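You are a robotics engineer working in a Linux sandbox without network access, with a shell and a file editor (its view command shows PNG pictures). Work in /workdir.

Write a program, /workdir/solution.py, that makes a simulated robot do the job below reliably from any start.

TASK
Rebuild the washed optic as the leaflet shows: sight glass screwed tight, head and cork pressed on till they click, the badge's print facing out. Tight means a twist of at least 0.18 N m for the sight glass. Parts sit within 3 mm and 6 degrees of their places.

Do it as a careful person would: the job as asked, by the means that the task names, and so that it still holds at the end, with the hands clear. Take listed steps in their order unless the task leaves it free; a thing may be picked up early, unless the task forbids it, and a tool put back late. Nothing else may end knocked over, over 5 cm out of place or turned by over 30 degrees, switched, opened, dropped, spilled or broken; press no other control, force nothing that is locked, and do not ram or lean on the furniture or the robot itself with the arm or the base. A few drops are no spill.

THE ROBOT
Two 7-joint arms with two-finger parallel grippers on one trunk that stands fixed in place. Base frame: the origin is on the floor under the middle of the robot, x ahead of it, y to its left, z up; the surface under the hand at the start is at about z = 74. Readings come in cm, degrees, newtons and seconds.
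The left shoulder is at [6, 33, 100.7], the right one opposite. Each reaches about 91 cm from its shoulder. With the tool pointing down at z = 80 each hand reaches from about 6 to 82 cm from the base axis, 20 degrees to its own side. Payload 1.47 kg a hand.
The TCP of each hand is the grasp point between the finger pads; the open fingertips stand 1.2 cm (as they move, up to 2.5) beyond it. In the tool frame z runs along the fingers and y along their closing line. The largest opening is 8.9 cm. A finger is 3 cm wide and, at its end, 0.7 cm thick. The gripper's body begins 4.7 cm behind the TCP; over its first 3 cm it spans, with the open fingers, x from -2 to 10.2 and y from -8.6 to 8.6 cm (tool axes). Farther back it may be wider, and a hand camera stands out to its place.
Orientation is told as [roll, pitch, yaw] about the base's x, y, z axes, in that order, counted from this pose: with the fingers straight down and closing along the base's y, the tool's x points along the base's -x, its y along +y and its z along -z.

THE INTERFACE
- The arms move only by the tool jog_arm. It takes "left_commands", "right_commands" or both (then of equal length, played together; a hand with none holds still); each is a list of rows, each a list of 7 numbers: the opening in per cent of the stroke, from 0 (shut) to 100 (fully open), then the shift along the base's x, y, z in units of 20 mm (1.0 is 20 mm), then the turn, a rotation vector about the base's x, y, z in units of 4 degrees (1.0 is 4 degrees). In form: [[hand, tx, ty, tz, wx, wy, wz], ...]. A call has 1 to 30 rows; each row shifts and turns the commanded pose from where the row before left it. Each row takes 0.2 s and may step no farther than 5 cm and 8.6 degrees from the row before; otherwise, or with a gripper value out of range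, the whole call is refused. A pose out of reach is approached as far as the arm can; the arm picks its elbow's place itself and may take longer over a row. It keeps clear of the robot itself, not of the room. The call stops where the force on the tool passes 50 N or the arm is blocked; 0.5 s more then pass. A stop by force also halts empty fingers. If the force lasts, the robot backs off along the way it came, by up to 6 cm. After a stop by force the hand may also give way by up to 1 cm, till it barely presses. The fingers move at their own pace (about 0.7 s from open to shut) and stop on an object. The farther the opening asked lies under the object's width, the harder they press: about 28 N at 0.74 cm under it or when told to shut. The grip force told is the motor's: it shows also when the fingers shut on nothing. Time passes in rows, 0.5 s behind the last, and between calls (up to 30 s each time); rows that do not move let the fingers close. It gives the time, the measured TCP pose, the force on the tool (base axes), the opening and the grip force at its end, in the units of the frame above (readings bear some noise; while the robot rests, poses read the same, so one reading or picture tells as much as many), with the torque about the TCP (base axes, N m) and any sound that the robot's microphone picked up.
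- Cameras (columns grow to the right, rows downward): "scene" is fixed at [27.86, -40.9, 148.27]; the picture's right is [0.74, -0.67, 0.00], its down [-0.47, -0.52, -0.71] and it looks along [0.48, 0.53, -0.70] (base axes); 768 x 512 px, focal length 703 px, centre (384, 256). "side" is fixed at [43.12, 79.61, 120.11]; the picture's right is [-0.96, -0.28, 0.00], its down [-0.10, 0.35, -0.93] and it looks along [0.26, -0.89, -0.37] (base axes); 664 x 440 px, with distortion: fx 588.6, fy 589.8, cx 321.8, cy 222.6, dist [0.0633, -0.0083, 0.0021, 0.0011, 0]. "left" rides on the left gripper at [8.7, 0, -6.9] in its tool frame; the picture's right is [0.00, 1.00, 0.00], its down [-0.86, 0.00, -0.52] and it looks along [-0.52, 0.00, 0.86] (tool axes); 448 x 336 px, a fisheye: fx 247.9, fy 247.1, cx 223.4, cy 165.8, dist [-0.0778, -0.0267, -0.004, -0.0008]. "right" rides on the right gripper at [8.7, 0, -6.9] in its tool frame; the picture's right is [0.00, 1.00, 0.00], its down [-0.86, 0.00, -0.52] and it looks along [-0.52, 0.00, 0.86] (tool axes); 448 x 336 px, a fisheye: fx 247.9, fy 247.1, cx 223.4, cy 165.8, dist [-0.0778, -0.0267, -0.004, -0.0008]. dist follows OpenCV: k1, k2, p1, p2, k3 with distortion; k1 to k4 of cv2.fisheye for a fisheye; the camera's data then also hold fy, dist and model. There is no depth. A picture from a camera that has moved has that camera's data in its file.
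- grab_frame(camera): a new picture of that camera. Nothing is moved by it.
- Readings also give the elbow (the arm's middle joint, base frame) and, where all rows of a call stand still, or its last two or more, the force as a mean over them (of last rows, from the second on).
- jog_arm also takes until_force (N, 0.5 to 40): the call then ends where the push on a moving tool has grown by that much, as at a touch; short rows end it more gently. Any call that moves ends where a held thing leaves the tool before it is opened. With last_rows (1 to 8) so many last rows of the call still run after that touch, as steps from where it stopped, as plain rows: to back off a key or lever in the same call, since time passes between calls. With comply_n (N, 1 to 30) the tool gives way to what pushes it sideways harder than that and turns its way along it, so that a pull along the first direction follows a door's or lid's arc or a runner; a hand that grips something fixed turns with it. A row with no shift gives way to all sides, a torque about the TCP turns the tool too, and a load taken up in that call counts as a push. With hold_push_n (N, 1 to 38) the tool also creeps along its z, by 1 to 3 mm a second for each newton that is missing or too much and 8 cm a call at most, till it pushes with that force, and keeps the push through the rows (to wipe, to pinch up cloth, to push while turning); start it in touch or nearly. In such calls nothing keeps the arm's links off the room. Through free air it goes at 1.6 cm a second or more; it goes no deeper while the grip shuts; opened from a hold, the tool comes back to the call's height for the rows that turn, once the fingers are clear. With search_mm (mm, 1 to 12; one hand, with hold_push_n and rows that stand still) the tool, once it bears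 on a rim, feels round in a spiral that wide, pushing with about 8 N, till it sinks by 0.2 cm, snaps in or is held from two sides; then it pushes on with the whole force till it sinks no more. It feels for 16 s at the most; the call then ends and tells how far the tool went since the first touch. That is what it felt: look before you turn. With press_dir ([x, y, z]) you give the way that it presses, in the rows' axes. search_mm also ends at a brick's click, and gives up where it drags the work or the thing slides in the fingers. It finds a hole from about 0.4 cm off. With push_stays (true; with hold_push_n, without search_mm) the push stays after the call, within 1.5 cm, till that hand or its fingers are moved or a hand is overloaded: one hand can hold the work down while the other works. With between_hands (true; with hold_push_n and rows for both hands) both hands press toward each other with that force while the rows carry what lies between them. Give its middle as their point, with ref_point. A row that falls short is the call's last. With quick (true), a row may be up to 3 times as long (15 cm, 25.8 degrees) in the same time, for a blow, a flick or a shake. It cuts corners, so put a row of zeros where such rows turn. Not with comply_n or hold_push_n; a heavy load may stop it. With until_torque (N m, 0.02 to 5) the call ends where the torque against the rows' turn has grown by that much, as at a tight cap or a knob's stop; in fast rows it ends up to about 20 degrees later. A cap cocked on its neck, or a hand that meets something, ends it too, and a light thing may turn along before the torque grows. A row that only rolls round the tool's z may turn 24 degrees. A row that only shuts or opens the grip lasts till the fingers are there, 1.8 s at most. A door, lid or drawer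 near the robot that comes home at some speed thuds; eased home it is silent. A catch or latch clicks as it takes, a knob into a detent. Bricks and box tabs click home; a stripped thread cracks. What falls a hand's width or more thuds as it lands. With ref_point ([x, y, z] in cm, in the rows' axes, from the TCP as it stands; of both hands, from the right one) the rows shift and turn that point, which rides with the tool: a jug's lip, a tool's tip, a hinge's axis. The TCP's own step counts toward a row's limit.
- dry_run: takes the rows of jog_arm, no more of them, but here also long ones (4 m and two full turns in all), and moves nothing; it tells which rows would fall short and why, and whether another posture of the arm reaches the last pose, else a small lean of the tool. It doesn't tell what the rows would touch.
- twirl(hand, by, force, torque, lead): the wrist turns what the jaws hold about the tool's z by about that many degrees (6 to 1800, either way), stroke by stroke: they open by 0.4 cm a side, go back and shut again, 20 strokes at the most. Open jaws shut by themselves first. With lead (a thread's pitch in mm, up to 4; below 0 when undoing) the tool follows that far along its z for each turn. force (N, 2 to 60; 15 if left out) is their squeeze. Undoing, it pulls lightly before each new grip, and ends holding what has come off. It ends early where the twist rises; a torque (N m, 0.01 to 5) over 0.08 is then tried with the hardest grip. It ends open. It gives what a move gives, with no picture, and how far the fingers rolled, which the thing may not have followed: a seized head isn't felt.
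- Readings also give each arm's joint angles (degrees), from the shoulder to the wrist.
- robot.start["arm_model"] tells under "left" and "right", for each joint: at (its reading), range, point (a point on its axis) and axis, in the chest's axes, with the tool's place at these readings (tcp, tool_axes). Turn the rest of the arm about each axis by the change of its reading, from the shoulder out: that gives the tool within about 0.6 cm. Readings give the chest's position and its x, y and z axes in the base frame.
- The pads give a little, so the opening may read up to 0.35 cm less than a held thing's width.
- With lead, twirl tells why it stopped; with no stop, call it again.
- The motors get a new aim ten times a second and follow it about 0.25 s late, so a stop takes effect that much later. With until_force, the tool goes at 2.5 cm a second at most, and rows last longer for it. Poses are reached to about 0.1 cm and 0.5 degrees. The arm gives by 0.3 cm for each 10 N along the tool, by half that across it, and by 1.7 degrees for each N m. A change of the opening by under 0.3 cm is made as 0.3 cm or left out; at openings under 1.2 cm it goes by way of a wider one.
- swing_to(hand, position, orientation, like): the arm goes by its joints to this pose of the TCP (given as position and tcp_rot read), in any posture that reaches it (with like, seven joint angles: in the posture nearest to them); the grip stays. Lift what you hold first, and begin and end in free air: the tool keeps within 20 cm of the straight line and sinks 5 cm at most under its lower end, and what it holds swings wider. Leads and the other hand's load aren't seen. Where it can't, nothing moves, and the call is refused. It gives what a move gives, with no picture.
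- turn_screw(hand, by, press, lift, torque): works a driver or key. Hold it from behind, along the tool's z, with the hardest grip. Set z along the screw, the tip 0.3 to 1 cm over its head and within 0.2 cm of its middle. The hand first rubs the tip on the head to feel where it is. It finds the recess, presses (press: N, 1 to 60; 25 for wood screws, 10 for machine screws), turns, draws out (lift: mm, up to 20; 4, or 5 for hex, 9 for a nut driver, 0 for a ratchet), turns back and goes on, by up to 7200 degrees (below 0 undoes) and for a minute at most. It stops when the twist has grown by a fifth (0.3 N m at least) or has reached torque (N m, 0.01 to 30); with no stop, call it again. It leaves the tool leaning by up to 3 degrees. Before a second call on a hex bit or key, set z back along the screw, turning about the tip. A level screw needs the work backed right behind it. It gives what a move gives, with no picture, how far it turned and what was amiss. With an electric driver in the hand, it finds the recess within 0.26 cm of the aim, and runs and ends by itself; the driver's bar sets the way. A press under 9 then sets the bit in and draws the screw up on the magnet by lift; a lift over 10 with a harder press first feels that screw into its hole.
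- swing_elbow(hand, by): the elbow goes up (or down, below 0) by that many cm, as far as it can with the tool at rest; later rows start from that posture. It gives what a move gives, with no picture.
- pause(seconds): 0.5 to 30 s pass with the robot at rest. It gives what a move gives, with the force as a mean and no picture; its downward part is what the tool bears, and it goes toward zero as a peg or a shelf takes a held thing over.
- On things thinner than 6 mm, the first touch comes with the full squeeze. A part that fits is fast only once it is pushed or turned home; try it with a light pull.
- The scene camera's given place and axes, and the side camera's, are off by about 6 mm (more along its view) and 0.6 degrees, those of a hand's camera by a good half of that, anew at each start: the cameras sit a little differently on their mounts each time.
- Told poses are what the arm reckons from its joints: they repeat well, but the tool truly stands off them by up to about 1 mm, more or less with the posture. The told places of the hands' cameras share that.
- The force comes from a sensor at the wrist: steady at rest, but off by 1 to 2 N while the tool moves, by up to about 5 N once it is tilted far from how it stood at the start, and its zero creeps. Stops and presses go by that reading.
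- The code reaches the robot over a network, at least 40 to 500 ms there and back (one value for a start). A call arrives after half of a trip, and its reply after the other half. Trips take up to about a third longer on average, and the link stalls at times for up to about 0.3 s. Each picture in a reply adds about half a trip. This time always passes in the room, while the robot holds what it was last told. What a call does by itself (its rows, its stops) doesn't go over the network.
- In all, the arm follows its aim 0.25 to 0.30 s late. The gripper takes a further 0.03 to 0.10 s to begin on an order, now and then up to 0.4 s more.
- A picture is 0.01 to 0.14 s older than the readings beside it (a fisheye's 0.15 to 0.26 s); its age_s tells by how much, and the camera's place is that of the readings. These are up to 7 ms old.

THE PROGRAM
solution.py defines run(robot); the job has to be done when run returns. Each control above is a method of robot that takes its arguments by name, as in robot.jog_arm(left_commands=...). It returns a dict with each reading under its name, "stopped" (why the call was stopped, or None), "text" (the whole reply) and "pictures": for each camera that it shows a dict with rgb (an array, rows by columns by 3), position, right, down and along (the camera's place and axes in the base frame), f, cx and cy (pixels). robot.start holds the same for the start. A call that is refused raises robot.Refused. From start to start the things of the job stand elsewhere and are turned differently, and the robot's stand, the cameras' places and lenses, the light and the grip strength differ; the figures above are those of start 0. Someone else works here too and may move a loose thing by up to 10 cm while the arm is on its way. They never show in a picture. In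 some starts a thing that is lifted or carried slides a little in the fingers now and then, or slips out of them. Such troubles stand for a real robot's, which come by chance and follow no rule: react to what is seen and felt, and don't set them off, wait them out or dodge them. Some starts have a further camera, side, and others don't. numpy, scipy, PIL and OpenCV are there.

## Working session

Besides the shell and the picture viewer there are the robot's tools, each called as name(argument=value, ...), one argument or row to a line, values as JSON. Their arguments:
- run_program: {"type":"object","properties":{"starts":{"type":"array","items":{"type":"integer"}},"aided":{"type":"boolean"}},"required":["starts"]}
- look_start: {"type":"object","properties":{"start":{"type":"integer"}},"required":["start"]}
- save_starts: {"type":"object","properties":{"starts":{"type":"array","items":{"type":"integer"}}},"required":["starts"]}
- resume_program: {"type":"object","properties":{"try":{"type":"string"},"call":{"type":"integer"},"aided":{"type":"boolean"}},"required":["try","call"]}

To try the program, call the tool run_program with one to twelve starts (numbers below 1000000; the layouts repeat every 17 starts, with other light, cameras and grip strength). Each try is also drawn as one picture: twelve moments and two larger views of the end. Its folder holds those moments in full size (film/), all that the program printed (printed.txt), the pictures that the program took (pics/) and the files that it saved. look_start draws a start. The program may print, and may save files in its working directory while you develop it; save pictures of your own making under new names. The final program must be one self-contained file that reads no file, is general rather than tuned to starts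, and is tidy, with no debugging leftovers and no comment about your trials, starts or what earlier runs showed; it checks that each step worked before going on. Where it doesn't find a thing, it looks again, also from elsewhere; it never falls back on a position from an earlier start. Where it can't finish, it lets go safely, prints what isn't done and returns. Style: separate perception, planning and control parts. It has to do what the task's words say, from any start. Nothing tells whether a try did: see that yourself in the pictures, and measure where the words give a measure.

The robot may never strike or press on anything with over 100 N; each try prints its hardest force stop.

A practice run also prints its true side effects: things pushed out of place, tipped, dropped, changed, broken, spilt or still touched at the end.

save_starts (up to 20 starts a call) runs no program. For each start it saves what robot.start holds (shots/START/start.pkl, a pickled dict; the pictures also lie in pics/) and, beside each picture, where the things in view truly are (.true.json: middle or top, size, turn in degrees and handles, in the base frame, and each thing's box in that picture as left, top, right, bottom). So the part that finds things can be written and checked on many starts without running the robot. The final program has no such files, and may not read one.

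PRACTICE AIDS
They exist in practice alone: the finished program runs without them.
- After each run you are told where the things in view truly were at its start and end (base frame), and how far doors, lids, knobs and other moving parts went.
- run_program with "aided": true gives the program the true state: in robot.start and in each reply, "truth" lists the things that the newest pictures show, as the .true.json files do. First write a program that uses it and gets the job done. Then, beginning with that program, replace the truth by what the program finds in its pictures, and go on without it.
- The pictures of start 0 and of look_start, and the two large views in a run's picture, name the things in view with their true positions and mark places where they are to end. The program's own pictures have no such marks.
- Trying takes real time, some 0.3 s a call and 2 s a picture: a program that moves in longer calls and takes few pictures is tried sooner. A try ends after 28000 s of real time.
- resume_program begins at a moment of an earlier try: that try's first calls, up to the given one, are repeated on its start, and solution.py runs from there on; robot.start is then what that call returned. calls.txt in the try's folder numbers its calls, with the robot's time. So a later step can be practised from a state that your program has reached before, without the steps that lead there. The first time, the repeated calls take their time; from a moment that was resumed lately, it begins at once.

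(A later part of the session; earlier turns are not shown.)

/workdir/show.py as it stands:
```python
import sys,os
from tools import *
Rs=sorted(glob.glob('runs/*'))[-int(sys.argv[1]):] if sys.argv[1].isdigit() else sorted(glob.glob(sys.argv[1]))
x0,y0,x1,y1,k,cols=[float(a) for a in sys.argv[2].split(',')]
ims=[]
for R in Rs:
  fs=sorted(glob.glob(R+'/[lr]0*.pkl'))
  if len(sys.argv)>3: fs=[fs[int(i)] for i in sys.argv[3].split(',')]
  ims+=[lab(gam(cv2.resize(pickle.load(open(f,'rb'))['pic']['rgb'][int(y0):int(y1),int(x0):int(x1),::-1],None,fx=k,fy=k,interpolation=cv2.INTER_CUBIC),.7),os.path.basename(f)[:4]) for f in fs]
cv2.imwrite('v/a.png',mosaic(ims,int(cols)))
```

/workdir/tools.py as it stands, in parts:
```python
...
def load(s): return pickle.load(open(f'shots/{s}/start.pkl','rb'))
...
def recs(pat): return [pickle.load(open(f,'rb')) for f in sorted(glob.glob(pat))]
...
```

run_program(
  starts=[5,6,15,7],
  aided=true,
)

```text
start 5: the program ran to its end; ended at 38 s after 31 calls; force stops 0; side effects: none; picture: runs/009_start5/film.png
truly, at the start (base frame, cm): sealing ring middle [60.7, 21.1, 77.0], turned 96.0 degrees; valve spindle middle [64.5, 15.0, 78.3], turned 90.0 degrees; coil spring middle [58.7, 15.0, 77.7], turned 90.0 degrees; measure badge middle [64.5, 20.6, 76.2], turned -90.0 degrees; sight glass middle [45.6, 3.5, 76.1], turned 42.0 degrees; optic head middle [47.4, -7.4, 76.2], turned -39.0 degrees; cork sleeve middle [55.9, -10.8, 75.2], turned 59.0 degrees; tasting glass middle [53.0, -25.5, 77.5], turned 90.0 degrees; tasting glass middle [61.8, -25.5, 77.5], turned 90.0 degrees; thumb nut middle [57.0, 50.0, 91.2], turned -90.0 degrees; tasting glass middle [70.6, -25.5, 77.5], turned 90.0 degrees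; top cover middle [57.0, 55.0, 90.5], turned -90.0 degrees; red miniature middle [70.5, -34.0, 79.3], turned -90.0 degrees; steel barrel middle [57.0, 55.0, 83.7], turned -90.0 degrees; piston middle [57.0, 55.0, 87.6], turned -90.0 degrees; thumb nut middle [57.0, 60.0, 91.2], turned -90.0 degrees
truly, at the end (base frame, cm): sealing ring middle [56.5, 2.9, 81.8], turned 84.0 degrees; valve spindle middle [64.5, 15.0, 78.3], turned 90.0 degrees; coil spring middle [58.7, 15.0, 77.7], turned 90.0 degrees; measure badge middle [51.9, 3.3, 82.2], turned -90.0 degrees; sight glass middle [45.6, 3.5, 76.1], turned 42.0 degrees; optic head middle [47.4, -7.4, 76.2], turned -39.0 degrees; cork sleeve middle [55.9, -10.8, 75.2], turned 59.0 degrees; leaflet middle [80.8, 3.2, 87.3], turned -101.0 degrees; tasting glass middle [53.0, -25.5, 77.5], turned 90.0 degrees; tasting glass middle [61.8, -25.5, 77.5], turned 90.0 degrees; tasting glass middle [70.6, -25.5, 77.5], turned 90.0 degrees; red miniature middle [70.5, -34.0, 79.3], turned -90.0 degrees; scrap tray middle [71.5, 36.0, 75.3], turned -90.0 degrees; blue miniature middle [70.5, -40.6, 79.3], turned -90.0 degrees
tilt 17 17 dir 8.530765609948153
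grip 2.7 -> [61.3  21.14 79.29] [0.0, 17.1, 8.7] F [-0.3  0.3  0. ] w 2.75 gf 0.6 
go [61.46 21.21 79.52] -> [61.43 21.14 79.48] [0.0, 17.1, 8.6] F [-0.4  0.2 -0.2] w 2.25 gf 2.9 
   TRUE sealing ring [61.9, 21.3, 80.8] 19 [79.9, 81.7] [3.6, 3.6, 0.5] 95.0
   TRUE sealing ring [56.5, 2.9, 83.8] 2 [83.5, 84.2] [3.6, 3.6, 0.5] 86.0
go [56.5  3.  84.6] -> [56.49  2.94 85.06] [0.0, 0.1, -0.1] F [-0.4  0.2  0.4] w 2.21 gf 2.8 ['stopped in row 10 (left hand']
   TRUE sealing ring [56.5, 2.9, 81.8] 0 [81.5, 82.0] [3.6, 3.6, 0.5] 84.0
grip 2.8 -> [64.46 20.53 78.97] [0.2, 0.1, -0.1] F [0.3 1.7 0.2] w 3.59 gf 19.5 
   TRUE measure badge [51.9, 2.9, 83.7] 0 [82.0, 85.4] [3.6, 0.3, 3.4] -90.0
go [51.88  3.   83.  ] -> [51.83  2.88 85.65] [0.0, 0.2, -0.1] F [0.  0.3 0.1] w 3.59 gf 20.0 ['stopped in row 7 (left hand)']
   TRUE measure badge [51.9, 2.9, 82.9] 0 [81.2, 84.6] [3.6, 0.3, 3.4] -90.0
   TRUE measure badge [51.9, 3.3, 82.2] 20 [80.0, 84.4] [3.6, 0.3, 3.4] -90.0

start 6: the program ran to its end; ended at 44 s after 31 calls; force stops 0; side effects: none; picture: runs/009_start6/film.png
truly, at the start (base frame, cm): sealing ring middle [62.9, 25.4, 77.1], turned 97.0 degrees; valve spindle middle [69.5, 20.0, 78.3], turned 90.0 degrees; coil spring middle [63.7, 20.0, 77.7], turned 90.0 degrees; measure badge middle [69.5, 25.6, 76.2], turned -90.0 degrees; sight glass middle [50.4, 11.3, 76.1], turned -24.0 degrees; optic head middle [76.8, 28.2, 76.2], turned 33.0 degrees; cork sleeve middle [75.5, -0.5, 75.2], turned 165.0 degrees; thumb nut middle [62.0, 55.0, 91.2], turned -90.0 degrees; tasting glass middle [58.0, -20.5, 77.5], turned 90.0 degrees; top cover middle [62.0, 60.0, 90.5], turned -90.0 degrees; steel barrel middle [62.0, 60.0, 83.7], turned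 -90.0 degrees; tasting glass middle [66.8, -20.5, 77.5], turned 90.0 degrees; piston middle [62.0, 60.0, 87.6], turned -90.0 degrees; thumb nut middle [62.0, 65.0, 91.2], turned -90.0 degrees; valve cage middle [62.0, 60.0, 78.7], turned -90.0 degrees; scrap tray middle [76.5, 41.0, 75.3], turned -90.0 degrees
truly, at the end (base frame, cm): sealing ring middle [61.4, 8.0, 81.8], turned 71.0 degrees; valve spindle middle [69.5, 20.0, 78.3], turned 90.0 degrees; coil spring middle [63.7, 20.0, 77.7], turned 90.0 degrees; measure badge middle [56.9, 8.2, 82.2], turned -90.0 degrees; sight glass middle [50.4, 11.3, 76.1], turned -24.0 degrees; optic head middle [76.8, 28.2, 76.2], turned 33.0 degrees; cork sleeve middle [75.5, -0.5, 75.2], turned 165.0 degrees; tasting glass middle [58.0, -20.5, 77.5], turned 90.0 degrees; tasting glass middle [66.8, -20.5, 77.5], turned 90.0 degrees; leaflet middle [93.0, 7.5, 87.3], turned -94.0 degrees; tasting glass middle [75.6, -20.5, 77.5], turned 90.0 degrees; scrap tray middle [76.5, 41.0, 75.3], turned -90.0 degrees; red miniature middle [75.5, -29.0, 79.3], turned -90.0 degrees
tilt 24 24 dir -153.434948822922
grip 2.7 -> [62.06 24.95 79.19] [-0.1, -24.0, 26.5] F [-0.1 -0.1  0.1] w 3.56 gf 27.7 
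go [61.94 24.92 79.51] -> [61.96 24.94 79.53] [-0.1, -24.0, 26.5] F [-0.4  0.   1. ] w 2.02 gf 4.6 
   TRUE sealing ring [61.2, 24.6, 80.6] 19 [79.6, 81.6] [3.6, 3.6, 0.5] 98.0
   TRUE sealing ring [61.2, 8.0, 83.8] 5 [83.4, 84.2] [3.6, 3.6, 0.5] 71.0
go [61.5  8.  84.6] -> [61.51  7.97 85.08] [0.0, -0.1, 0.0] F [0.  0.1 0.5] w 2.02 gf 4.5 ['stopped in row 10 (left hand']
   TRUE sealing ring [61.4, 8.0, 81.8] 0 [81.5, 82.0] [3.6, 3.6, 0.5] 71.0
grip 2.8 -> [69.48 25.57 79.06] [0.0, 0.0, 0.0] F [-0.1  0.   0.2] w 3.6 gf 27.0 
   TRUE measure badge [56.8, 8.0, 83.6] 0 [81.9, 85.3] [3.6, 0.3, 3.4] -90.0
go [56.88  8.   83.  ] -> [56.88  7.91 85.74] [0.0, -0.1, 0.0] F [0.1 0.  0.3] w 3.6 gf 27.7 ['stopped in row 7 (left hand)']
   TRUE measure badge [56.9, 7.9, 82.9] 0 [81.2, 84.6] [3.6, 0.3, 3.4] -90.0
   TRUE measure badge [56.9, 8.2, 82.2] 21 [80.0, 84.5] [3.6, 0.3, 3.4] -90.0

start 15: the program ran to its end; ended at 42 s after 31 calls; force stops 0; side effects: none; picture: runs/009_start15/film.png
truly, at the start (base frame, cm): sealing ring middle [69.8, 20.5, 77.1], turned 70.0 degrees; valve spindle middle [74.5, 15.0, 78.3], turned 90.0 degrees; coil spring middle [68.7, 15.0, 77.7], turned 90.0 degrees; measure badge middle [74.5, 20.6, 76.2], turned -90.0 degrees; sight glass middle [51.6, -13.3, 76.1], turned -165.0 degrees; optic head middle [75.6, -17.3, 76.2], turned -149.0 degrees; cork sleeve middle [77.7, -1.5, 75.2], turned 118.0 degrees; thumb nut middle [67.0, 60.0, 91.2], turned -90.0 degrees; top cover middle [67.0, 55.0, 90.5], turned -90.0 degrees; thumb nut middle [67.0, 50.0, 91.2], turned -90.0 degrees; tasting glass middle [63.0, -25.5, 77.5], turned 90.0 degrees; steel barrel middle [67.0, 55.0, 83.7], turned -90.0 degrees
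truly, at the end (base frame, cm): sealing ring middle [69.8, 20.5, 77.1], turned 70.0 degrees; valve spindle middle [74.5, 15.0, 78.3], turned 90.0 degrees; coil spring middle [68.7, 15.0, 77.7], turned 90.0 degrees; measure badge middle [74.5, 20.7, 76.2], turned -90.0 degrees; sight glass middle [51.6, -13.3, 76.1], turned -165.0 degrees; optic head middle [75.6, -17.3, 76.2], turned -149.0 degrees; cork sleeve middle [77.7, -1.5, 75.2], turned 118.0 degrees; leaflet middle [95.2, 1.7, 87.3], turned -93.0 degrees; tasting glass middle [63.0, -25.5, 77.5], turned 90.0 degrees; tasting glass middle [71.8, -25.5, 77.5], turned 90.0 degrees; scrap tray middle [81.5, 36.0, 75.3], turned -90.0 degrees; tasting glass middle [80.6, -25.5, 77.5], turned 90.0 degrees; thumb nut middle [67.0, 50.0, 91.2], turned -90.0 degrees
.4] F [-0.2 -0.2  0. ] w 4.56 gf 0.1 
go [70.74 20.24 81.33] -> [70.13 20.44 82.45] [0.2, 9.8, -11.5] F [ 0.1  0.1 -0.4] w 4.56 gf 0.0 
go [70.31 20.36 79.38] -> [69.8  20.54 80.58] [0.2, 9.7, -11.4] F [0.1 0.1 0.2] w 4.56 gf 0.1 
grip 2.7 -> [69.78 20.58 80.53] [0.2, 9.7, -11.4] F [-0.1  0.2  0. ] w 2.67 gf 0.0 
go [70.37 20.34 79.67] -> [69.77 20.58 80.84] [0.2, 9.7, -11.4] F [-0.1 -0.1 -0.2] w 2.09 gf 0.0 
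go [71.18 20.12 83.28] -> [70.63 20.39 84.39] [0.3, 9.7, -11.4] F [-0.1  0.2 -0.3] w 2.09 gf 0.0 
   TRUE sealing ring [69.8, 20.5, 77.1] 22 [76.2, 78.0] [3.6, 3.6, 0.5] 70.0
go [69.8 20.5 90. ] -> [69.21 20.7  91.19] [-0.8, -3.2, 3.8] F [ 0.  -0.2 -0.5] w 2.09 gf 0.0 
go [66.5  3.  88. ] -> [66.81  7.84 89.71] [-0.5, -3.3, 3.7] F [ 0.   0.2 -0.1] w 2.09 gf 0.0 
go [66.5  3.  86.2] -> [66.79  7.82 87.85] [-0.5, -3.3, 3.7] F [ 0.1 -0.2 -0.2] w 2.09 gf 0.0 
   TRUE sealing ring [69.8, 20.5, 77.1] 22 [76.2, 78.0] [3.6, 3.6, 0.5] 70.0
go [66.5  3.  84.6] -> [66.76  7.85 86.22] [-0.5, -3.3, 3.7] F [ 0.  -0.1  0. ] w 2.09 gf 0.0 
go [66.5  3.  84.6] -> [66.76  7.85 86.24] [-0.5, -3.3, 3.7] F [ 0.  -0.2 -0.2] w 4.16 gf 0.1 
go [66.5  3.  90. ] -> [66.62  7.7  90.69] [-0.5, -3.3, 3.2] F [ 0.2  0.  -0.2] w 4.16 gf 0.0 
   TRUE sealing ring [69.8, 20.5, 77.1] 22 [76.2, 78.0] [3.6, 3.6, 0.5] 70.0
go [74.5 20.6 90. ] -> [74.66 25.16 90.61] [-0.5, -3.3, 3.2] F [ 0.1  0.  -0.1] w 4.96 gf 0.0 
go [74.5 20.6 79. ] -> [74.72 25.14 80.09] [-0.7, -3.5, 3.2] F [ 0.1 -0.4  6.3] w 5.04 gf 1.1 
grip 2.8 -> [74.73 24.74 80.25] [-0.9, -3.6, 2.9] F [ 0.3 -4.1  9.2] w 2.93 gf 2.6 
go [74.5 20.6 82. ] -> [74.61 25.19 82.65] [-0.5, -3.3, 3.1] F [ 0.   0.1 -0.3] w 2.84 gf 0.1 
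go [74.5 20.6 90. ] -> [74.59 25.29 90.65] [-0.5, -3.3, 3.2] F [ 0.  -0.1 -0.2] w 2.84 gf 0.0 
go [61.88  3.   90.  ] -> [62.03  7.59 90.71] [-0.5, -3.4, 3.1] F [ 0.2 -0.1  0. ] w 2.84 gf 0.1 
go [61.88  3.   86.5 ] -> [61.99  7.65 87.14] [-0.5, -3.3, 3.1] F [ 0.   0.  -0.1] w 2.84 gf 0.0 
   TRUE measure badge [74.5, 20.7, 76.2] 0 [74.5, 77.9] [3.6, 0.3, 3.4] -90.0
go [61.88  3.   83.  ] -> [62.01  7.66 83.78] [-0.5, -3.4, 3.1] F [ 0.2  0.2 -0.1] w 2.84 gf 0.1 
   TRUE measure badge [74.5, 20.7, 76.2] 0 [74.5, 77.9] [3.6, 0.3, 3.4] -90.0
go [61.88  3.   83.  ] -> [62.01  7.67 83.8 ] [-0.5, -3.4, 3.1] F [ 0.2  0.2 -0.1] w 4.63 gf 0.1 
go [61.88  3.   90.  ] -> [62.02  7.67 90.74] [-0.5, -3.3, 3.2] F [-0.2  0.1 -0.2] w 4.63 gf 0.0 
   TRUE measure badge [74.5, 20.7, 76.2] 0 [74.5, 77.9] [3.6, 0.3, 3.4] -90.0

start 7: the program ran to its end; ended at 49 s after 31 calls; force stops 0; side effects: none; picture: runs/009_start7/film.png
truly, at the start (base frame, cm): sealing ring middle [64.2, 20.4, 77.2], turned 108.0 degrees; valve spindle middle [69.5, 15.0, 78.3], turned 90.0 degrees; coil spring middle [63.7, 15.0, 77.7], turned 90.0 degrees; measure badge middle [69.5, 20.6, 76.2], turned -90.0 degrees; sight glass middle [77.2, -1.9, 76.1], turned -85.0 degrees; optic head middle [66.6, -9.4, 76.2], turned 30.0 degrees; cork sleeve middle [67.1, -19.3, 75.2], turned 6.0 degrees; tasting glass middle [58.0, -25.5, 77.5], turned 90.0 degrees; tasting glass middle [66.8, -25.5, 77.5], turned 90.0 degrees; thumb nut middle [62.0, 50.0, 91.2], turned -90.0 degrees; top cover middle [62.0, 55.0, 90.5], turned -90.0 degrees; tasting glass middle [75.6, -25.5, 77.5], turned 90.0 degrees
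truly, at the end (base frame, cm): sealing ring middle [61.4, 3.0, 81.8], turned -34.0 degrees; valve spindle middle [69.5, 15.0, 78.3], turned 90.0 degrees; coil spring middle [63.7, 15.0, 77.7], turned 90.0 degrees; measure badge middle [56.9, 3.2, 82.2], turned -90.0 degrees; sight glass middle [77.2, -1.9, 76.1], turned -85.0 degrees; optic head middle [66.6, -9.4, 76.2], turned 30.0 degrees; cork sleeve middle [67.1, -19.3, 75.2], turned 6.0 degrees; tasting glass middle [58.0, -25.5, 77.5], turned 90.0 degrees; tasting glass middle [66.8, -25.5, 77.5], turned 90.0 degrees; tasting glass middle [75.6, -25.5, 77.5], turned 90.0 degrees; leaflet middle [93.9, 3.0, 87.3], turned -90.0 degrees; scrap tray middle [76.5, 36.0, 75.3], turned -90.0 degrees; red miniature middle [75.5, -34.0, 79.3], turned -90.0 degrees
tilt 11 11 dir -38.659808254090244
grip 2.7 -> [64.45 20.12 79.66] [0.0, -11.0, 141.3] F [0.5 0.3 1.8] w 2.72 gf 1.9 
go [64.59 20.09 79.79] -> [64.5  20.04 79.88] [0.0, -11.0, 141.3] F [-0.1  0.  -0.3] w 2.2 gf 3.6 
   TRUE sealing ring [64.8, 19.8, 81.1] 0 [80.9, 81.4] [3.6, 3.6, 0.5] 109.0
   TRUE sealing ring [61.5, 3.0, 83.8] 11 [83.1, 84.6] [3.6, 3.6, 0.5] -33.0
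go [61.5  3.  84.6] -> [61.52  3.06 85.  ] [0.2, 0.0, 0.2] F [-0.1  0.1  0.3] w 2.2 gf 3.8 ['stopped in row 10 (left hand']
   TRUE sealing ring [61.4, 3.0, 81.8] 0 [81.5, 82.0] [3.6, 3.6, 0.5] -34.0
grip 2.8 -> [69.48 20.6  79.  ] [0.1, 0.1, 0.2] F [-0.2  0.   0.1] w 3.6 gf 20.6 
   TRUE measure badge [56.9, 2.9, 83.7] 0 [82.0, 85.4] [3.6, 0.3, 3.4] -90.0
go [56.88  3.   83.  ] -> [56.91  2.98 85.68] [0.1, 0.0, 0.1] F [-0.1  0.1  0.5] w 3.6 gf 20.5 ['stopped in row 7 (left hand)']
   TRUE measure badge [56.9, 2.9, 82.9] 0 [81.2, 84.6] [3.6, 0.3, 3.4] -90.0
   TRUE measure badge [56.9, 3.2, 82.2] 21 [80.0, 84.5] [3.6, 0.3, 3.4] -90.0
```

```bash
cd /workdir; python show.py 4 164,135,284,255,1.4,8
```

```text
(no output)
```

View /workdir/v/a.png

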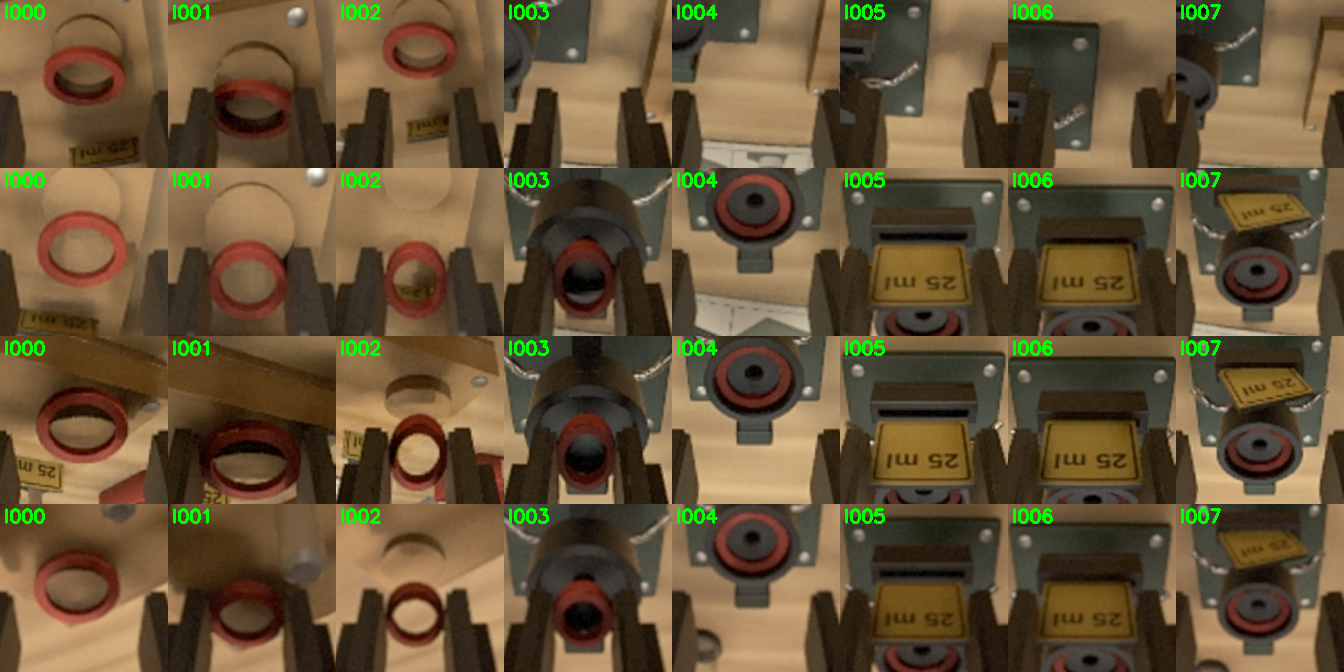

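```bash
cd /workdir; python -c "
from tools import *
for s in range(17):
  d=load(s);print(s,d['left_joint angles'],d['right_joint angles'])
for R in ['006_start10','006_start3','009_start15','009_start7']:
  for r in recs('runs/'+R+'/l0*.pkl')[:4:3]:print(R,r['p'],r['j'])
"; head -3 runs/009_start15/printed.txt
```

```text
0 [79.7, -49.4, -44.2, 126.5, -32.1, 92.8, -134.3] [54.9, -19.1, -16.5, 109.8, -5.3, 88.6, -140.7]
1 [82.2, -40.0, -48.2, 125.4, -28.9, 84.6, -135.3] [30.4, -4.5, 0.0, 113.6, 0.0, 71.0, -149.6]
2 [61.0, -31.7, -23.2, 120.2, -12.0, 89.5, -138.9] [84.0, -25.8, -49.3, 116.3, -19.5, 81.6, -139.4]
3 [85.5, -33.8, -48.5, 116.7, -24.7, 87.5, -136.5] [58.9, -20.5, -19.8, 111.1, -6.8, 88.4, -139.6]
4 [61.2, -29.4, -23.1, 119.6, -11.3, 87.9, -138.8] [64.8, -28.3, -25.4, 118.7, -11.8, 87.2, -137.4]
5 [77.9, -33.9, -45.3, 122.5, -23.6, 83.4, -139.2] [57.8, -11.0, -28.3, 116.8, -5.4, 72.9, -148.5]
6 [52.7, -22.9, -42.3, 123.6, -15.8, 74.3, -163.0] [16.4, 3.9, 14.8, 93.7, -1.0, 82.6, -148.7]
7 [35.5, -25.4, -15.2, 118.2, -6.5, 86.4, -157.9] [84.7, -25.0, -50.2, 117.1, -19.3, 80.0, -139.3]
8 [61.5, -28.2, -23.4, 121.0, -10.9, 85.3, -138.6] [77.8, -35.6, -44.4, 121.2, -24.1, 86.2, -139.0]
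9 [39.5, -15.5, -14.4, 120.8, -4.0, 74.4, -153.3] [80.2, -31.1, -47.9, 123.6, -23.0, 79.3, -138.9]
10 [73.7, -24.3, -65.0, 116.4, -22.7, 75.5, -163.3] [86.4, -21.7, -51.7, 115.5, -17.2, 78.7, -139.8]
11 [77.5, -36.3, -44.5, 122.3, -24.6, 85.8, -138.9] [44.9, -15.1, -7.1, 110.0, -1.9, 85.1, -141.8]
12 [60.7, -33.5, -23.1, 120.0, -12.5, 91.3, -139.1] [80.9, -30.9, -46.4, 117.8, -21.8, 84.8, -139.2]
13 [83.7, -40.6, -46.2, 119.3, -28.1, 91.2, -135.3] [47.1, -15.7, -9.2, 108.2, -2.6, 87.5, -141.5]
14 [60.7, -35.7, -23.4, 122.1, -13.4, 91.2, -139.0] [63.5, -29.9, -24.5, 118.2, -12.0, 89.5, -138.0]
15 [-35.9, -14.4, -9.3, 106.7, -2.4, 87.7, 135.1] [64.4, -29.1, -25.3, 119.5, -12.0, 87.3, -137.5]
16 [38.0, -14.2, -0.7, 110.4, -0.2, 83.7, -142.6] [81.8, -30.0, -48.1, 120.4, -22.3, 81.3, -138.7]
006_start10 [66.51  3.18 85.97] [174.4, -67.2, -111.2, 61.0, -59.7, 84.0, -130.8]
006_start10 [66.56  3.19 85.01] [174.2, -67.9, -111.5, 61.5, -60.2, 83.2, -130.4]
006_start3 [66.78  2.87 85.78] [174.7, -70.7, -106.1, 58.9, -65.3, 86.9, -130.0]
006_start3 [66.8   2.92 85.03] [174.3, -71.2, -106.3, 59.6, -65.6, 86.2, -129.7]
009_start15 [70.13 20.44 82.45] [28.6, 61.7, -37.9, 52.8, 31.7, 84.1, 167.1]
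009_start15 [66.79  7.82 87.85] [63.3, 85.0, -101.8, 71.5, 89.8, 99.5, 175.0]
009_start7 [64.77 19.79 81.47] [42.2, 51.5, -42.2, 77.5, 27.8, 72.8, -40.2]
009_start7 [61.49  3.05 86.25] [38.7, 37.8, -14.0, 82.1, 9.6, 61.3, -156.8]
tilt 22 13 dir -15.255118703057885
go [72.04 19.89 87.17] -> [71.47 20.09 88.25] [0.2, 9.8, -11.4] F [-0.2 -0.2  0. ] w 4.56 gf 0.1 
go [70.74 20.24 81.33] -> [70.13 20.44 82.45] [0.2, 9.8, -11.5] F [ 0.1  0.1 -0.4] w 4.56 gf 0.0 
```

```bash
cd /workdir && ls && wc -l *.py && cat tools.py geo.py fit1.py exlib.py show.py
```

```text
ex.py
exlib.py
fit1.py
geo.py
pics
runs
shots
show.py
solution.py
start0
tools.py
v
   22 ex.py
   56 exlib.py
   56 fit1.py
   44 geo.py
   10 show.py
   78 solution.py
   36 tools.py
  302 total
import pickle,cv2,numpy as np,json
def load(s): return pickle.load(open(f'shots/{s}/start.pkl','rb'))
def mosaic(ims,cols):
    h=max(i.shape[0] for i in ims); w=max(i.shape[1] for i in ims)
    rows=(len(ims)+cols-1)//cols
    M=np.zeros((rows*h,cols*w,3),np.uint8)
    for k,i in enumerate(ims):
        if i.ndim==2: i=cv2.cvtColor(i,cv2.COLOR_GRAY2BGR)
        M[k//cols*h:k//cols*h+i.shape[0],k%cols*w:k%cols*w+i.shape[1]]=i
    return M
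def lab(i,t):
    i=np.ascontiguousarray(i); cv2.putText(i,str(t),(4,18),0,0.6,(0,255,0),2); return i
import glob
from scipy.spatial.transform import Rotation as Rot
R0=np.diag([-1.,1,-1])
def rpy(r): return Rot.from_euler('xyz',r,degrees=True).as_matrix()@R0
def recs(pat): return [pickle.load(open(f,'rb')) for f in sorted(glob.glob(pat))]
def camR(p): return np.array([p['right'],p['down'],p['along']]).T
def proj(p,X,d=np.zeros(6)):
    R=camR(p); c=np.array(p['position'])+R@d[:3]; R=R@Rot.from_rotvec(d[3:6]).as_matrix()
    q=(np.asarray(X,float)-c)@R
    if p.get('model')=='fisheye':
        r=np.hypot(q[...,0],q[...,1])+1e-12; th=np.arctan2(r,q[...,2]);k=p['dist'];t2=th*th
        td=th*(1+t2*(k[0]+t2*(k[1]+t2*(k[2]+t2*k[3]))))
        return np.stack([p['cx']+p['f']*td*q[...,0]/r,p['cy']+p['fy']*td*q[...,1]/r],-1)
    x=q[...,0]/q[...,2];y=q[...,1]/q[...,2]
    if 'dist' in p and p['dist'] is not None and len(p['dist'])==5:
        k1,k2,p1,p2,k3=p['dist'];r2=x*x+y*y;s=1+r2*(k1+r2*(k2+r2*k3))
        x,y=x*s+2*p1*x*y+p2*(r2+2*x*x),y*s+p1*(r2+2*y*y)+2*p2*x*y
    return np.stack([p['cx']+p['f']*x,p['cy']+p.get('fy',p['f'])*y],-1)
def ortho(p,o,ex,ey,nx,ny,res,d=np.zeros(6)):
    u,v=np.meshgrid(np.arange(nx)*res,np.arange(ny)*res)
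    X=np.array(o)+u[...,None]*np.array(ex)+v[...,None]*np.array(ey)
    m=proj(p,X,d).astype(np.float32)
    return cv2.remap(np.ascontiguousarray(p['rgb'][:,:,::-1]),m[...,0],m[...,1],cv2.INTER_CUBIC)
def gam(im,g=0.6): return (255*(im/255.)**g).astype(np.uint8)
import numpy as np, cv2
from scipy.optimize import least_squares
from scipy.spatial.transform import Rotation as Rot
from scipy.ndimage import map_coordinates, gaussian_filter1d
from tools import *
np.set_printoptions(precision=3,suppress=True,linewidth=160)
# solids: ('box',lo,hi) ('cyl',cx,cy,r,z0,z1)
def hidden(P,c,solids):
    D=c-P; L=np.linalg.norm(D,axis=1); D=D/L[:,None]; out=np.zeros(len(P),bool)
    for s in solids:
        if s[0]=='box':
            with np.errstate(divide='ignore',invalid='ignore'):
                a=(np.array(s[1])-P)/D;b=(np.array(s[2])-P)/D
            t0=np.minimum(a,b).max(1);t1=np.maximum(a,b).min(1)
        else:
            _,cx,cy,r,z0,z1=s;q=P[:,:2]-[cx,cy];A=(D[:,:2]**2).sum(1);B=(q*D[:,:2]).sum(1);C=(q*q).sum(1)-r*r
            disc=B*B-A*C;sq=np.sqrt(np.maximum(disc,0));a=(z0-P[:,2])/D[:,2];b=(z1-P[:,2])/D[:,2]
            t0=np.maximum((-B-sq)/A,np.minimum(a,b));t1=np.minimum((-B+sq)/A,np.maximum(a,b))
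        out|=(t1>np.maximum(t0,0)+0.05)
    return out
def circle(cx,cy,r,z,n):
    a=np.arange(n)*2*np.pi/n;N=np.stack([np.cos(a),np.sin(a),0*a],1)
    return np.array([cx,cy,z])+r*N,N
def rect(x0,x1,y0,y1,z,nx,ny,m=0.1):
    P=[];N=[]
    for x,s in((x0,-1),(x1,1)):
        for t in np.linspace(m,1-m,ny):P.append([x,y0+t*(y1-y0),z]);N.append([s,0,0])
    for y,s in((y0,-1),(y1,1)):
        for t in np.linspace(m,1-m,nx):P.append([x0+t*(x1-x0),y,z]);N.append([0,s,0])
    return np.array(P),np.array(N,float)
def search(g,uv,n,pol,L):
    t=np.arange(-L-1,L+1.01,0.5)
    tg=np.stack([-n[:,1],n[:,0]],1)
    prof=0
    for o in(-1,0,1):
        xy=uv[:,None]+t[None,:,None]*n[:,None]+o*tg[:,None]
        prof=prof+map_coordinates(g,[xy[...,1],xy[...,0]],order=1,mode='nearest')/3
    d=gaussian_filter1d(prof,1.4,axis=1,order=1,mode='nearest')*2
    d=np.where(pol[:,None]==0,np.abs(d),d*pol[:,None])
    pk=(d[:,1:-1]>=d[:,:-2])&(d[:,1:-1]>d[:,2:])
    sc=np.where(pk,np.sqrt(np.maximum(d[:,1:-1],0))*np.exp(-0.5*(t[1:-1]/(0.7*L))**2),-1)
    k=sc.argmax(1)+1;i=np.arange(len(uv));a,b,c=d[i,k-1],d[i,k],d[i,k+1]
    off=t[k]+0.25*(a-c)/np.minimum(a-2*b+c,-1e-6)
    return off,np.where(sc.max(1)>0,b,0)
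from geo import *
import sys
rs=recs('runs/002_start0/l0*.pkl')
views=[rs[i]['pic'] for i in [0,1,2,3,4,5,6,7,8,9,10,11,12,14]]
D=dict(X=61.4,Y=8.05,Z=74.,yaw=0.,px0=-4.0,px1=6.2,py=4.8,ph=0.6,ro=2.36,ri=1.9,top=8.,floor=7.,bot=5.6,hole=.4,sx0=-4.9,sx1=-3.8,sy=2.2,sz=7.0,ix0=-4.55,ix1=-4.15,iy=1.9,bias=0.,
 c0=0.,c1=0.,c2=0.,c3=0.,c4=0.,c5=0.)
def model(D):
    d=type('o',(),D);E=[]
    E.append(('plate',*rect(d.px0,d.px1,-d.py,d.py,d.ph,20,20),1,'far'))
    E.append(('plateb',*rect(d.px0,d.px1,-d.py,d.py,0,20,20),1,'near'))
    E.append(('ro',*circle(0,0,d.ro,d.top,60),0,'far'))
    E.append(('ri',*circle(0,0,d.ri,d.top,60),1,'far'))
    E.append(('floor',*circle(0,0,d.ri,d.floor,60),-1,'far'))
    E.append(('hole',*circle(0,0,d.hole,d.floor,12),1,'all'))
    E.append(('slot',*rect(d.sx0,d.sx1,-d.sy,d.sy,d.sz,3,12,.2),0,'far'))
    E.append(('slit',*rect(d.ix0,d.ix1,-d.iy,d.iy,d.sz,1,12,.3),1,'all'))
    S=[('cyl',0,0,d.ro,d.bot,d.top),('box',[d.sx0,-d.sy,d.sz-1.5],[d.sx1,d.sy,d.sz]),('box',[2,-.9,0],[5.6,.9,7.2]),('box',[-4,-.6,5.6],[-2,.6,6.6])]
    return E,S
def world(D,P): return P@Rot.from_euler('z',D['yaw'],degrees=True).as_matrix().T+[D['X'],D['Y'],D['Z']]
def cam(D): return np.array([D['c%d'%i] for i in range(6)])*[1,1,1,.01,.01,.01]
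def fit(D,views,free,Ls,world=world,model=model):
  for L in Ls:
    E,S=model(D);P=np.vstack([e[1] for e in E]);N=np.vstack([e[2] for e in E]);pol=np.concatenate([[e[3]]*len(e[1]) for e in E]);mode=np.concatenate([[e[4]]*len(e[1]) for e in E]);nm=np.concatenate([[e[0]]*len(e[1]) for e in E])
    obs=[]
    for v in views:
        g=v['rgb'].astype(float)@[.5,.4,.1]
        c=(np.array(v['position'])-[D['X'],D['Y'],D['Z']])@Rot.from_euler('z',D['yaw'],degrees=True).as_matrix()
        dv=(c-P)/np.linalg.norm(c-P,axis=1)[:,None];f=(dv*N).sum(1)
        ok=np.where(mode=='far',f<-.02,np.where(mode=='near',f>.02,True))
        inner=np.isin(nm,['ri','floor','hole','slit'])
        ok&=~np.isin(nm,['ri','floor'])|(f<-.25)
        ok&=inner|~hidden(P+N*.25,c,S)
        uv=proj(v,world(D,P),cam(D));T=np.cross(N,[0,0,1.]);t=proj(v,world(D,P+.01*T),cam(D))-uv;o=proj(v,world(D,P+.01*N),cam(D))-uv
        n=np.stack([t[:,1],-t[:,0]],1);n/=np.linalg.norm(n,axis=1)[:,None];n*=np.sign((n*o).sum(1))[:,None]
        ok&=(np.hypot(uv[:,0]-224,uv[:,1]-168)<205)&(uv[:,1]>6)&(uv[:,1]<200)
        off,st=search(g,uv,n,pol,L);ok&=st>2.0
        obs.append((ok,(uv+off[:,None]*n)[ok],n[ok],np.minimum(st[ok]/8,1)))
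    def res(x,raw=False):
        d=dict(D,**dict(zip(free,x)));Pw=world(d,np.vstack([e[1] for e in model(d)[0]]))
        r=[(((proj(v,Pw[ok],cam(d))-q)*n).sum(1)+d['bias']*pol[ok])*(1 if raw else w) for v,(ok,q,n,w) in zip(views,obs)]
        return r if raw else np.concatenate(r+[(x-[D[k] for k in free])*.05])
    s=least_squares(res,[D[k] for k in free],loss='cauchy',f_scale=max(.3,L/6));D=dict(D,**dict(zip(free,s.x)))
  r=res(s.x,True);print('med',np.array([np.median(np.abs(a)) for a in r]))
  return D,obs
if __name__=='__main__':
  D,obs=fit(D,views,['X','Y','yaw','c0','c1','c2','c3','c4','c5'],[8,6,4])
  D,obs=fit(D,views,[k for k in D if k not in('Z','bot')],[5,4,3,3,2,2])
  print({k:round(float(v),3) for k,v in D.items()})
  D,obs=fit(D,views,[k for k in D if k not in('bot',)],[2,2])
  print({k:round(float(v),3) for k,v in D.items()})
  ims=[]
  for v,o in list(zip(views,obs))[1:7]:
    im=gam(cv2.resize(v['rgb'][:,:,::-1],None,fx=3,fy=3,interpolation=cv2.INTER_CUBIC));Pw=world(D,np.vstack([e[1] for e in model(D)[0]]))
    for u in proj(v,Pw[o[0]],cam(D)):cv2.circle(im,tuple(np.round(u*3+1).astype(int)),1,(0,255,0),-1)
    ims.append(im[:650,350:1050])
  cv2.imwrite('v/a.png',mosaic(ims,2))
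import numpy as np, pickle, cv2
from scipy.spatial.transform import Rotation as Rot
np.set_printoptions(precision=2,suppress=True)
R0=np.diag([-1.,1,-1])
def rpy(r): return Rot.from_euler('xyz',r,degrees=True).as_matrix()@R0
def ori(yaw=0,lean=0,leandir=None):
    a=np.radians(yaw if leandir is None else leandir)
    return Rot.from_rotvec(np.radians(lean)*np.array([np.sin(a),-np.cos(a),0])).as_matrix()@Rot.from_euler('z',yaw,degrees=True).as_matrix()@R0
class A:
    def __init__(s,robot,side,g=None):
        s.r=robot;s.side=side;s.g=None;s.upd(robot.start);s.g=min(100,s.w/8.9*100) if g is None else g/8.9*100;s.n=0;s.sync()
    def sync(s): s.cp=s.p.copy();s.cR=s.R.copy()
    def upd(s,d):
        s.d=d;s.p=np.array(d[s.side+'_position']);s.R=rpy(d[s.side+'_tcp_rot']);s.w=d[s.side+'_width'];s.f=np.array(d[s.side+'_force'])
    def rows(s,p,R,g,step,astep=7):
        dp=np.array(p,float)-s.cp;dr=Rot.from_matrix(R@s.cR.T).as_rotvec(degrees=True)
        n=int(max(1,np.ceil(np.linalg.norm(dp)/step),np.ceil(np.linalg.norm(dr)/astep)))
        return [[g,*(dp/n/2),*(dr/n/4)] for _ in range(n)]
    def jog(s,rows,**k):
        d=s.r.jog_arm(**{s.side+'_commands':[[float(v) for v in r] for r in rows]},**k);s.upd(d)
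        p0=s.cp.copy()
        for r in rows:
            s.cp=s.cp+2*np.array(r[1:4]);s.cR=Rot.from_rotvec(np.array(r[4:])*4,degrees=True).as_matrix()@s.cR
        if d['stopped'] or 'hold_push_n' in k or 'comply_n' in k:
            u=s.cp-p0
            if 'until_force' in k and np.linalg.norm(u)>0 and 'comply_n' not in k: u/=np.linalg.norm(u);s.cp=p0+u*((s.p-p0)@u)
            else: s.sync()
        return d
    def go(s,p,R=None,g=None,step=3,q=False,**k):
        if R is None:R=s.cR
        if g is not None:s.g=g/8.9*100
        rows=s.rows(p,R,s.g,step)
        for i in range(0,len(rows),30):
            d=s.jog(rows[i:i+30],**k)
            if d['stopped']:break
        if not q or d['stopped'] or np.linalg.norm(s.p-p)>.3:s.say('go',np.round(p,2))
        return d
    def say(s,*a):
        d=s.d;ex=[l for l in d['text'].split('\n') if not l.startswith(('left','right','chest','time','truth'))]
        ex=[l[:28] if 'changed by as much' in l else l for l in ex]
        print(*a,'->',s.p,d[s.side+'_tcp_rot'],'F',s.f,'w',s.w,'gf',d[s.side+'_grasp_force'],ex or '')
    def grip(s,w,n=1):
        s.g=min(100,w/8.9*100);d=s.jog([[s.g,0,0,0,0,0,0]]*n);s.say('grip',w);return d
    def snap(s,cam=None,tag=''):
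        cam=cam or s.side
        d=s.r.grab_frame(camera=cam)
        rec=dict(pic=d['pictures'][cam],p=s.p,R=s.R,w=s.w,truth=d.get('truth'),j=s.d[s.side+'_joint angles'])
        pickle.dump(rec,open(f'{s.side[0]}{s.n:03d}_{cam}{tag}.pkl','wb'));s.n+=1;s.t=d
        return d
    def tr(s,name):
        try: t=thing(s.t,name);print('   TRUE',name,t['centre'],t['tilt'],t['foot_top_z'],t['size'],t['yaw']);return np.array(t['centre'])
        except Exception: print('   no truth',name)
def thing(d,name):
    t=d['truth']
    if isinstance(t,dict):t=t['things']
    return [x for x in t if x['name']==name][0]
import sys,os
from tools import *
Rs=sorted(glob.glob('runs/*'))[-int(sys.argv[1]):] if sys.argv[1].isdigit() else sorted(glob.glob(sys.argv[1]))
x0,y0,x1,y1,k,cols=[float(a) for a in sys.argv[2].split(',')]
ims=[]
for R in Rs:
  fs=sorted(glob.glob(R+'/[lr]0*.pkl'))
  if len(sys.argv)>3: fs=[fs[int(i)] for i in sys.argv[3].split(',')]
  ims+=[lab(gam(cv2.resize(pickle.load(open(f,'rb'))['pic']['rgb'][int(y0):int(y1),int(x0):int(x1),::-1],None,fx=k,fy=k,interpolation=cv2.INTER_CUBIC),.7),os.path.basename(f)[:4]) for f in fs]
cv2.imwrite('v/a.png',mosaic(ims,int(cols)))
```

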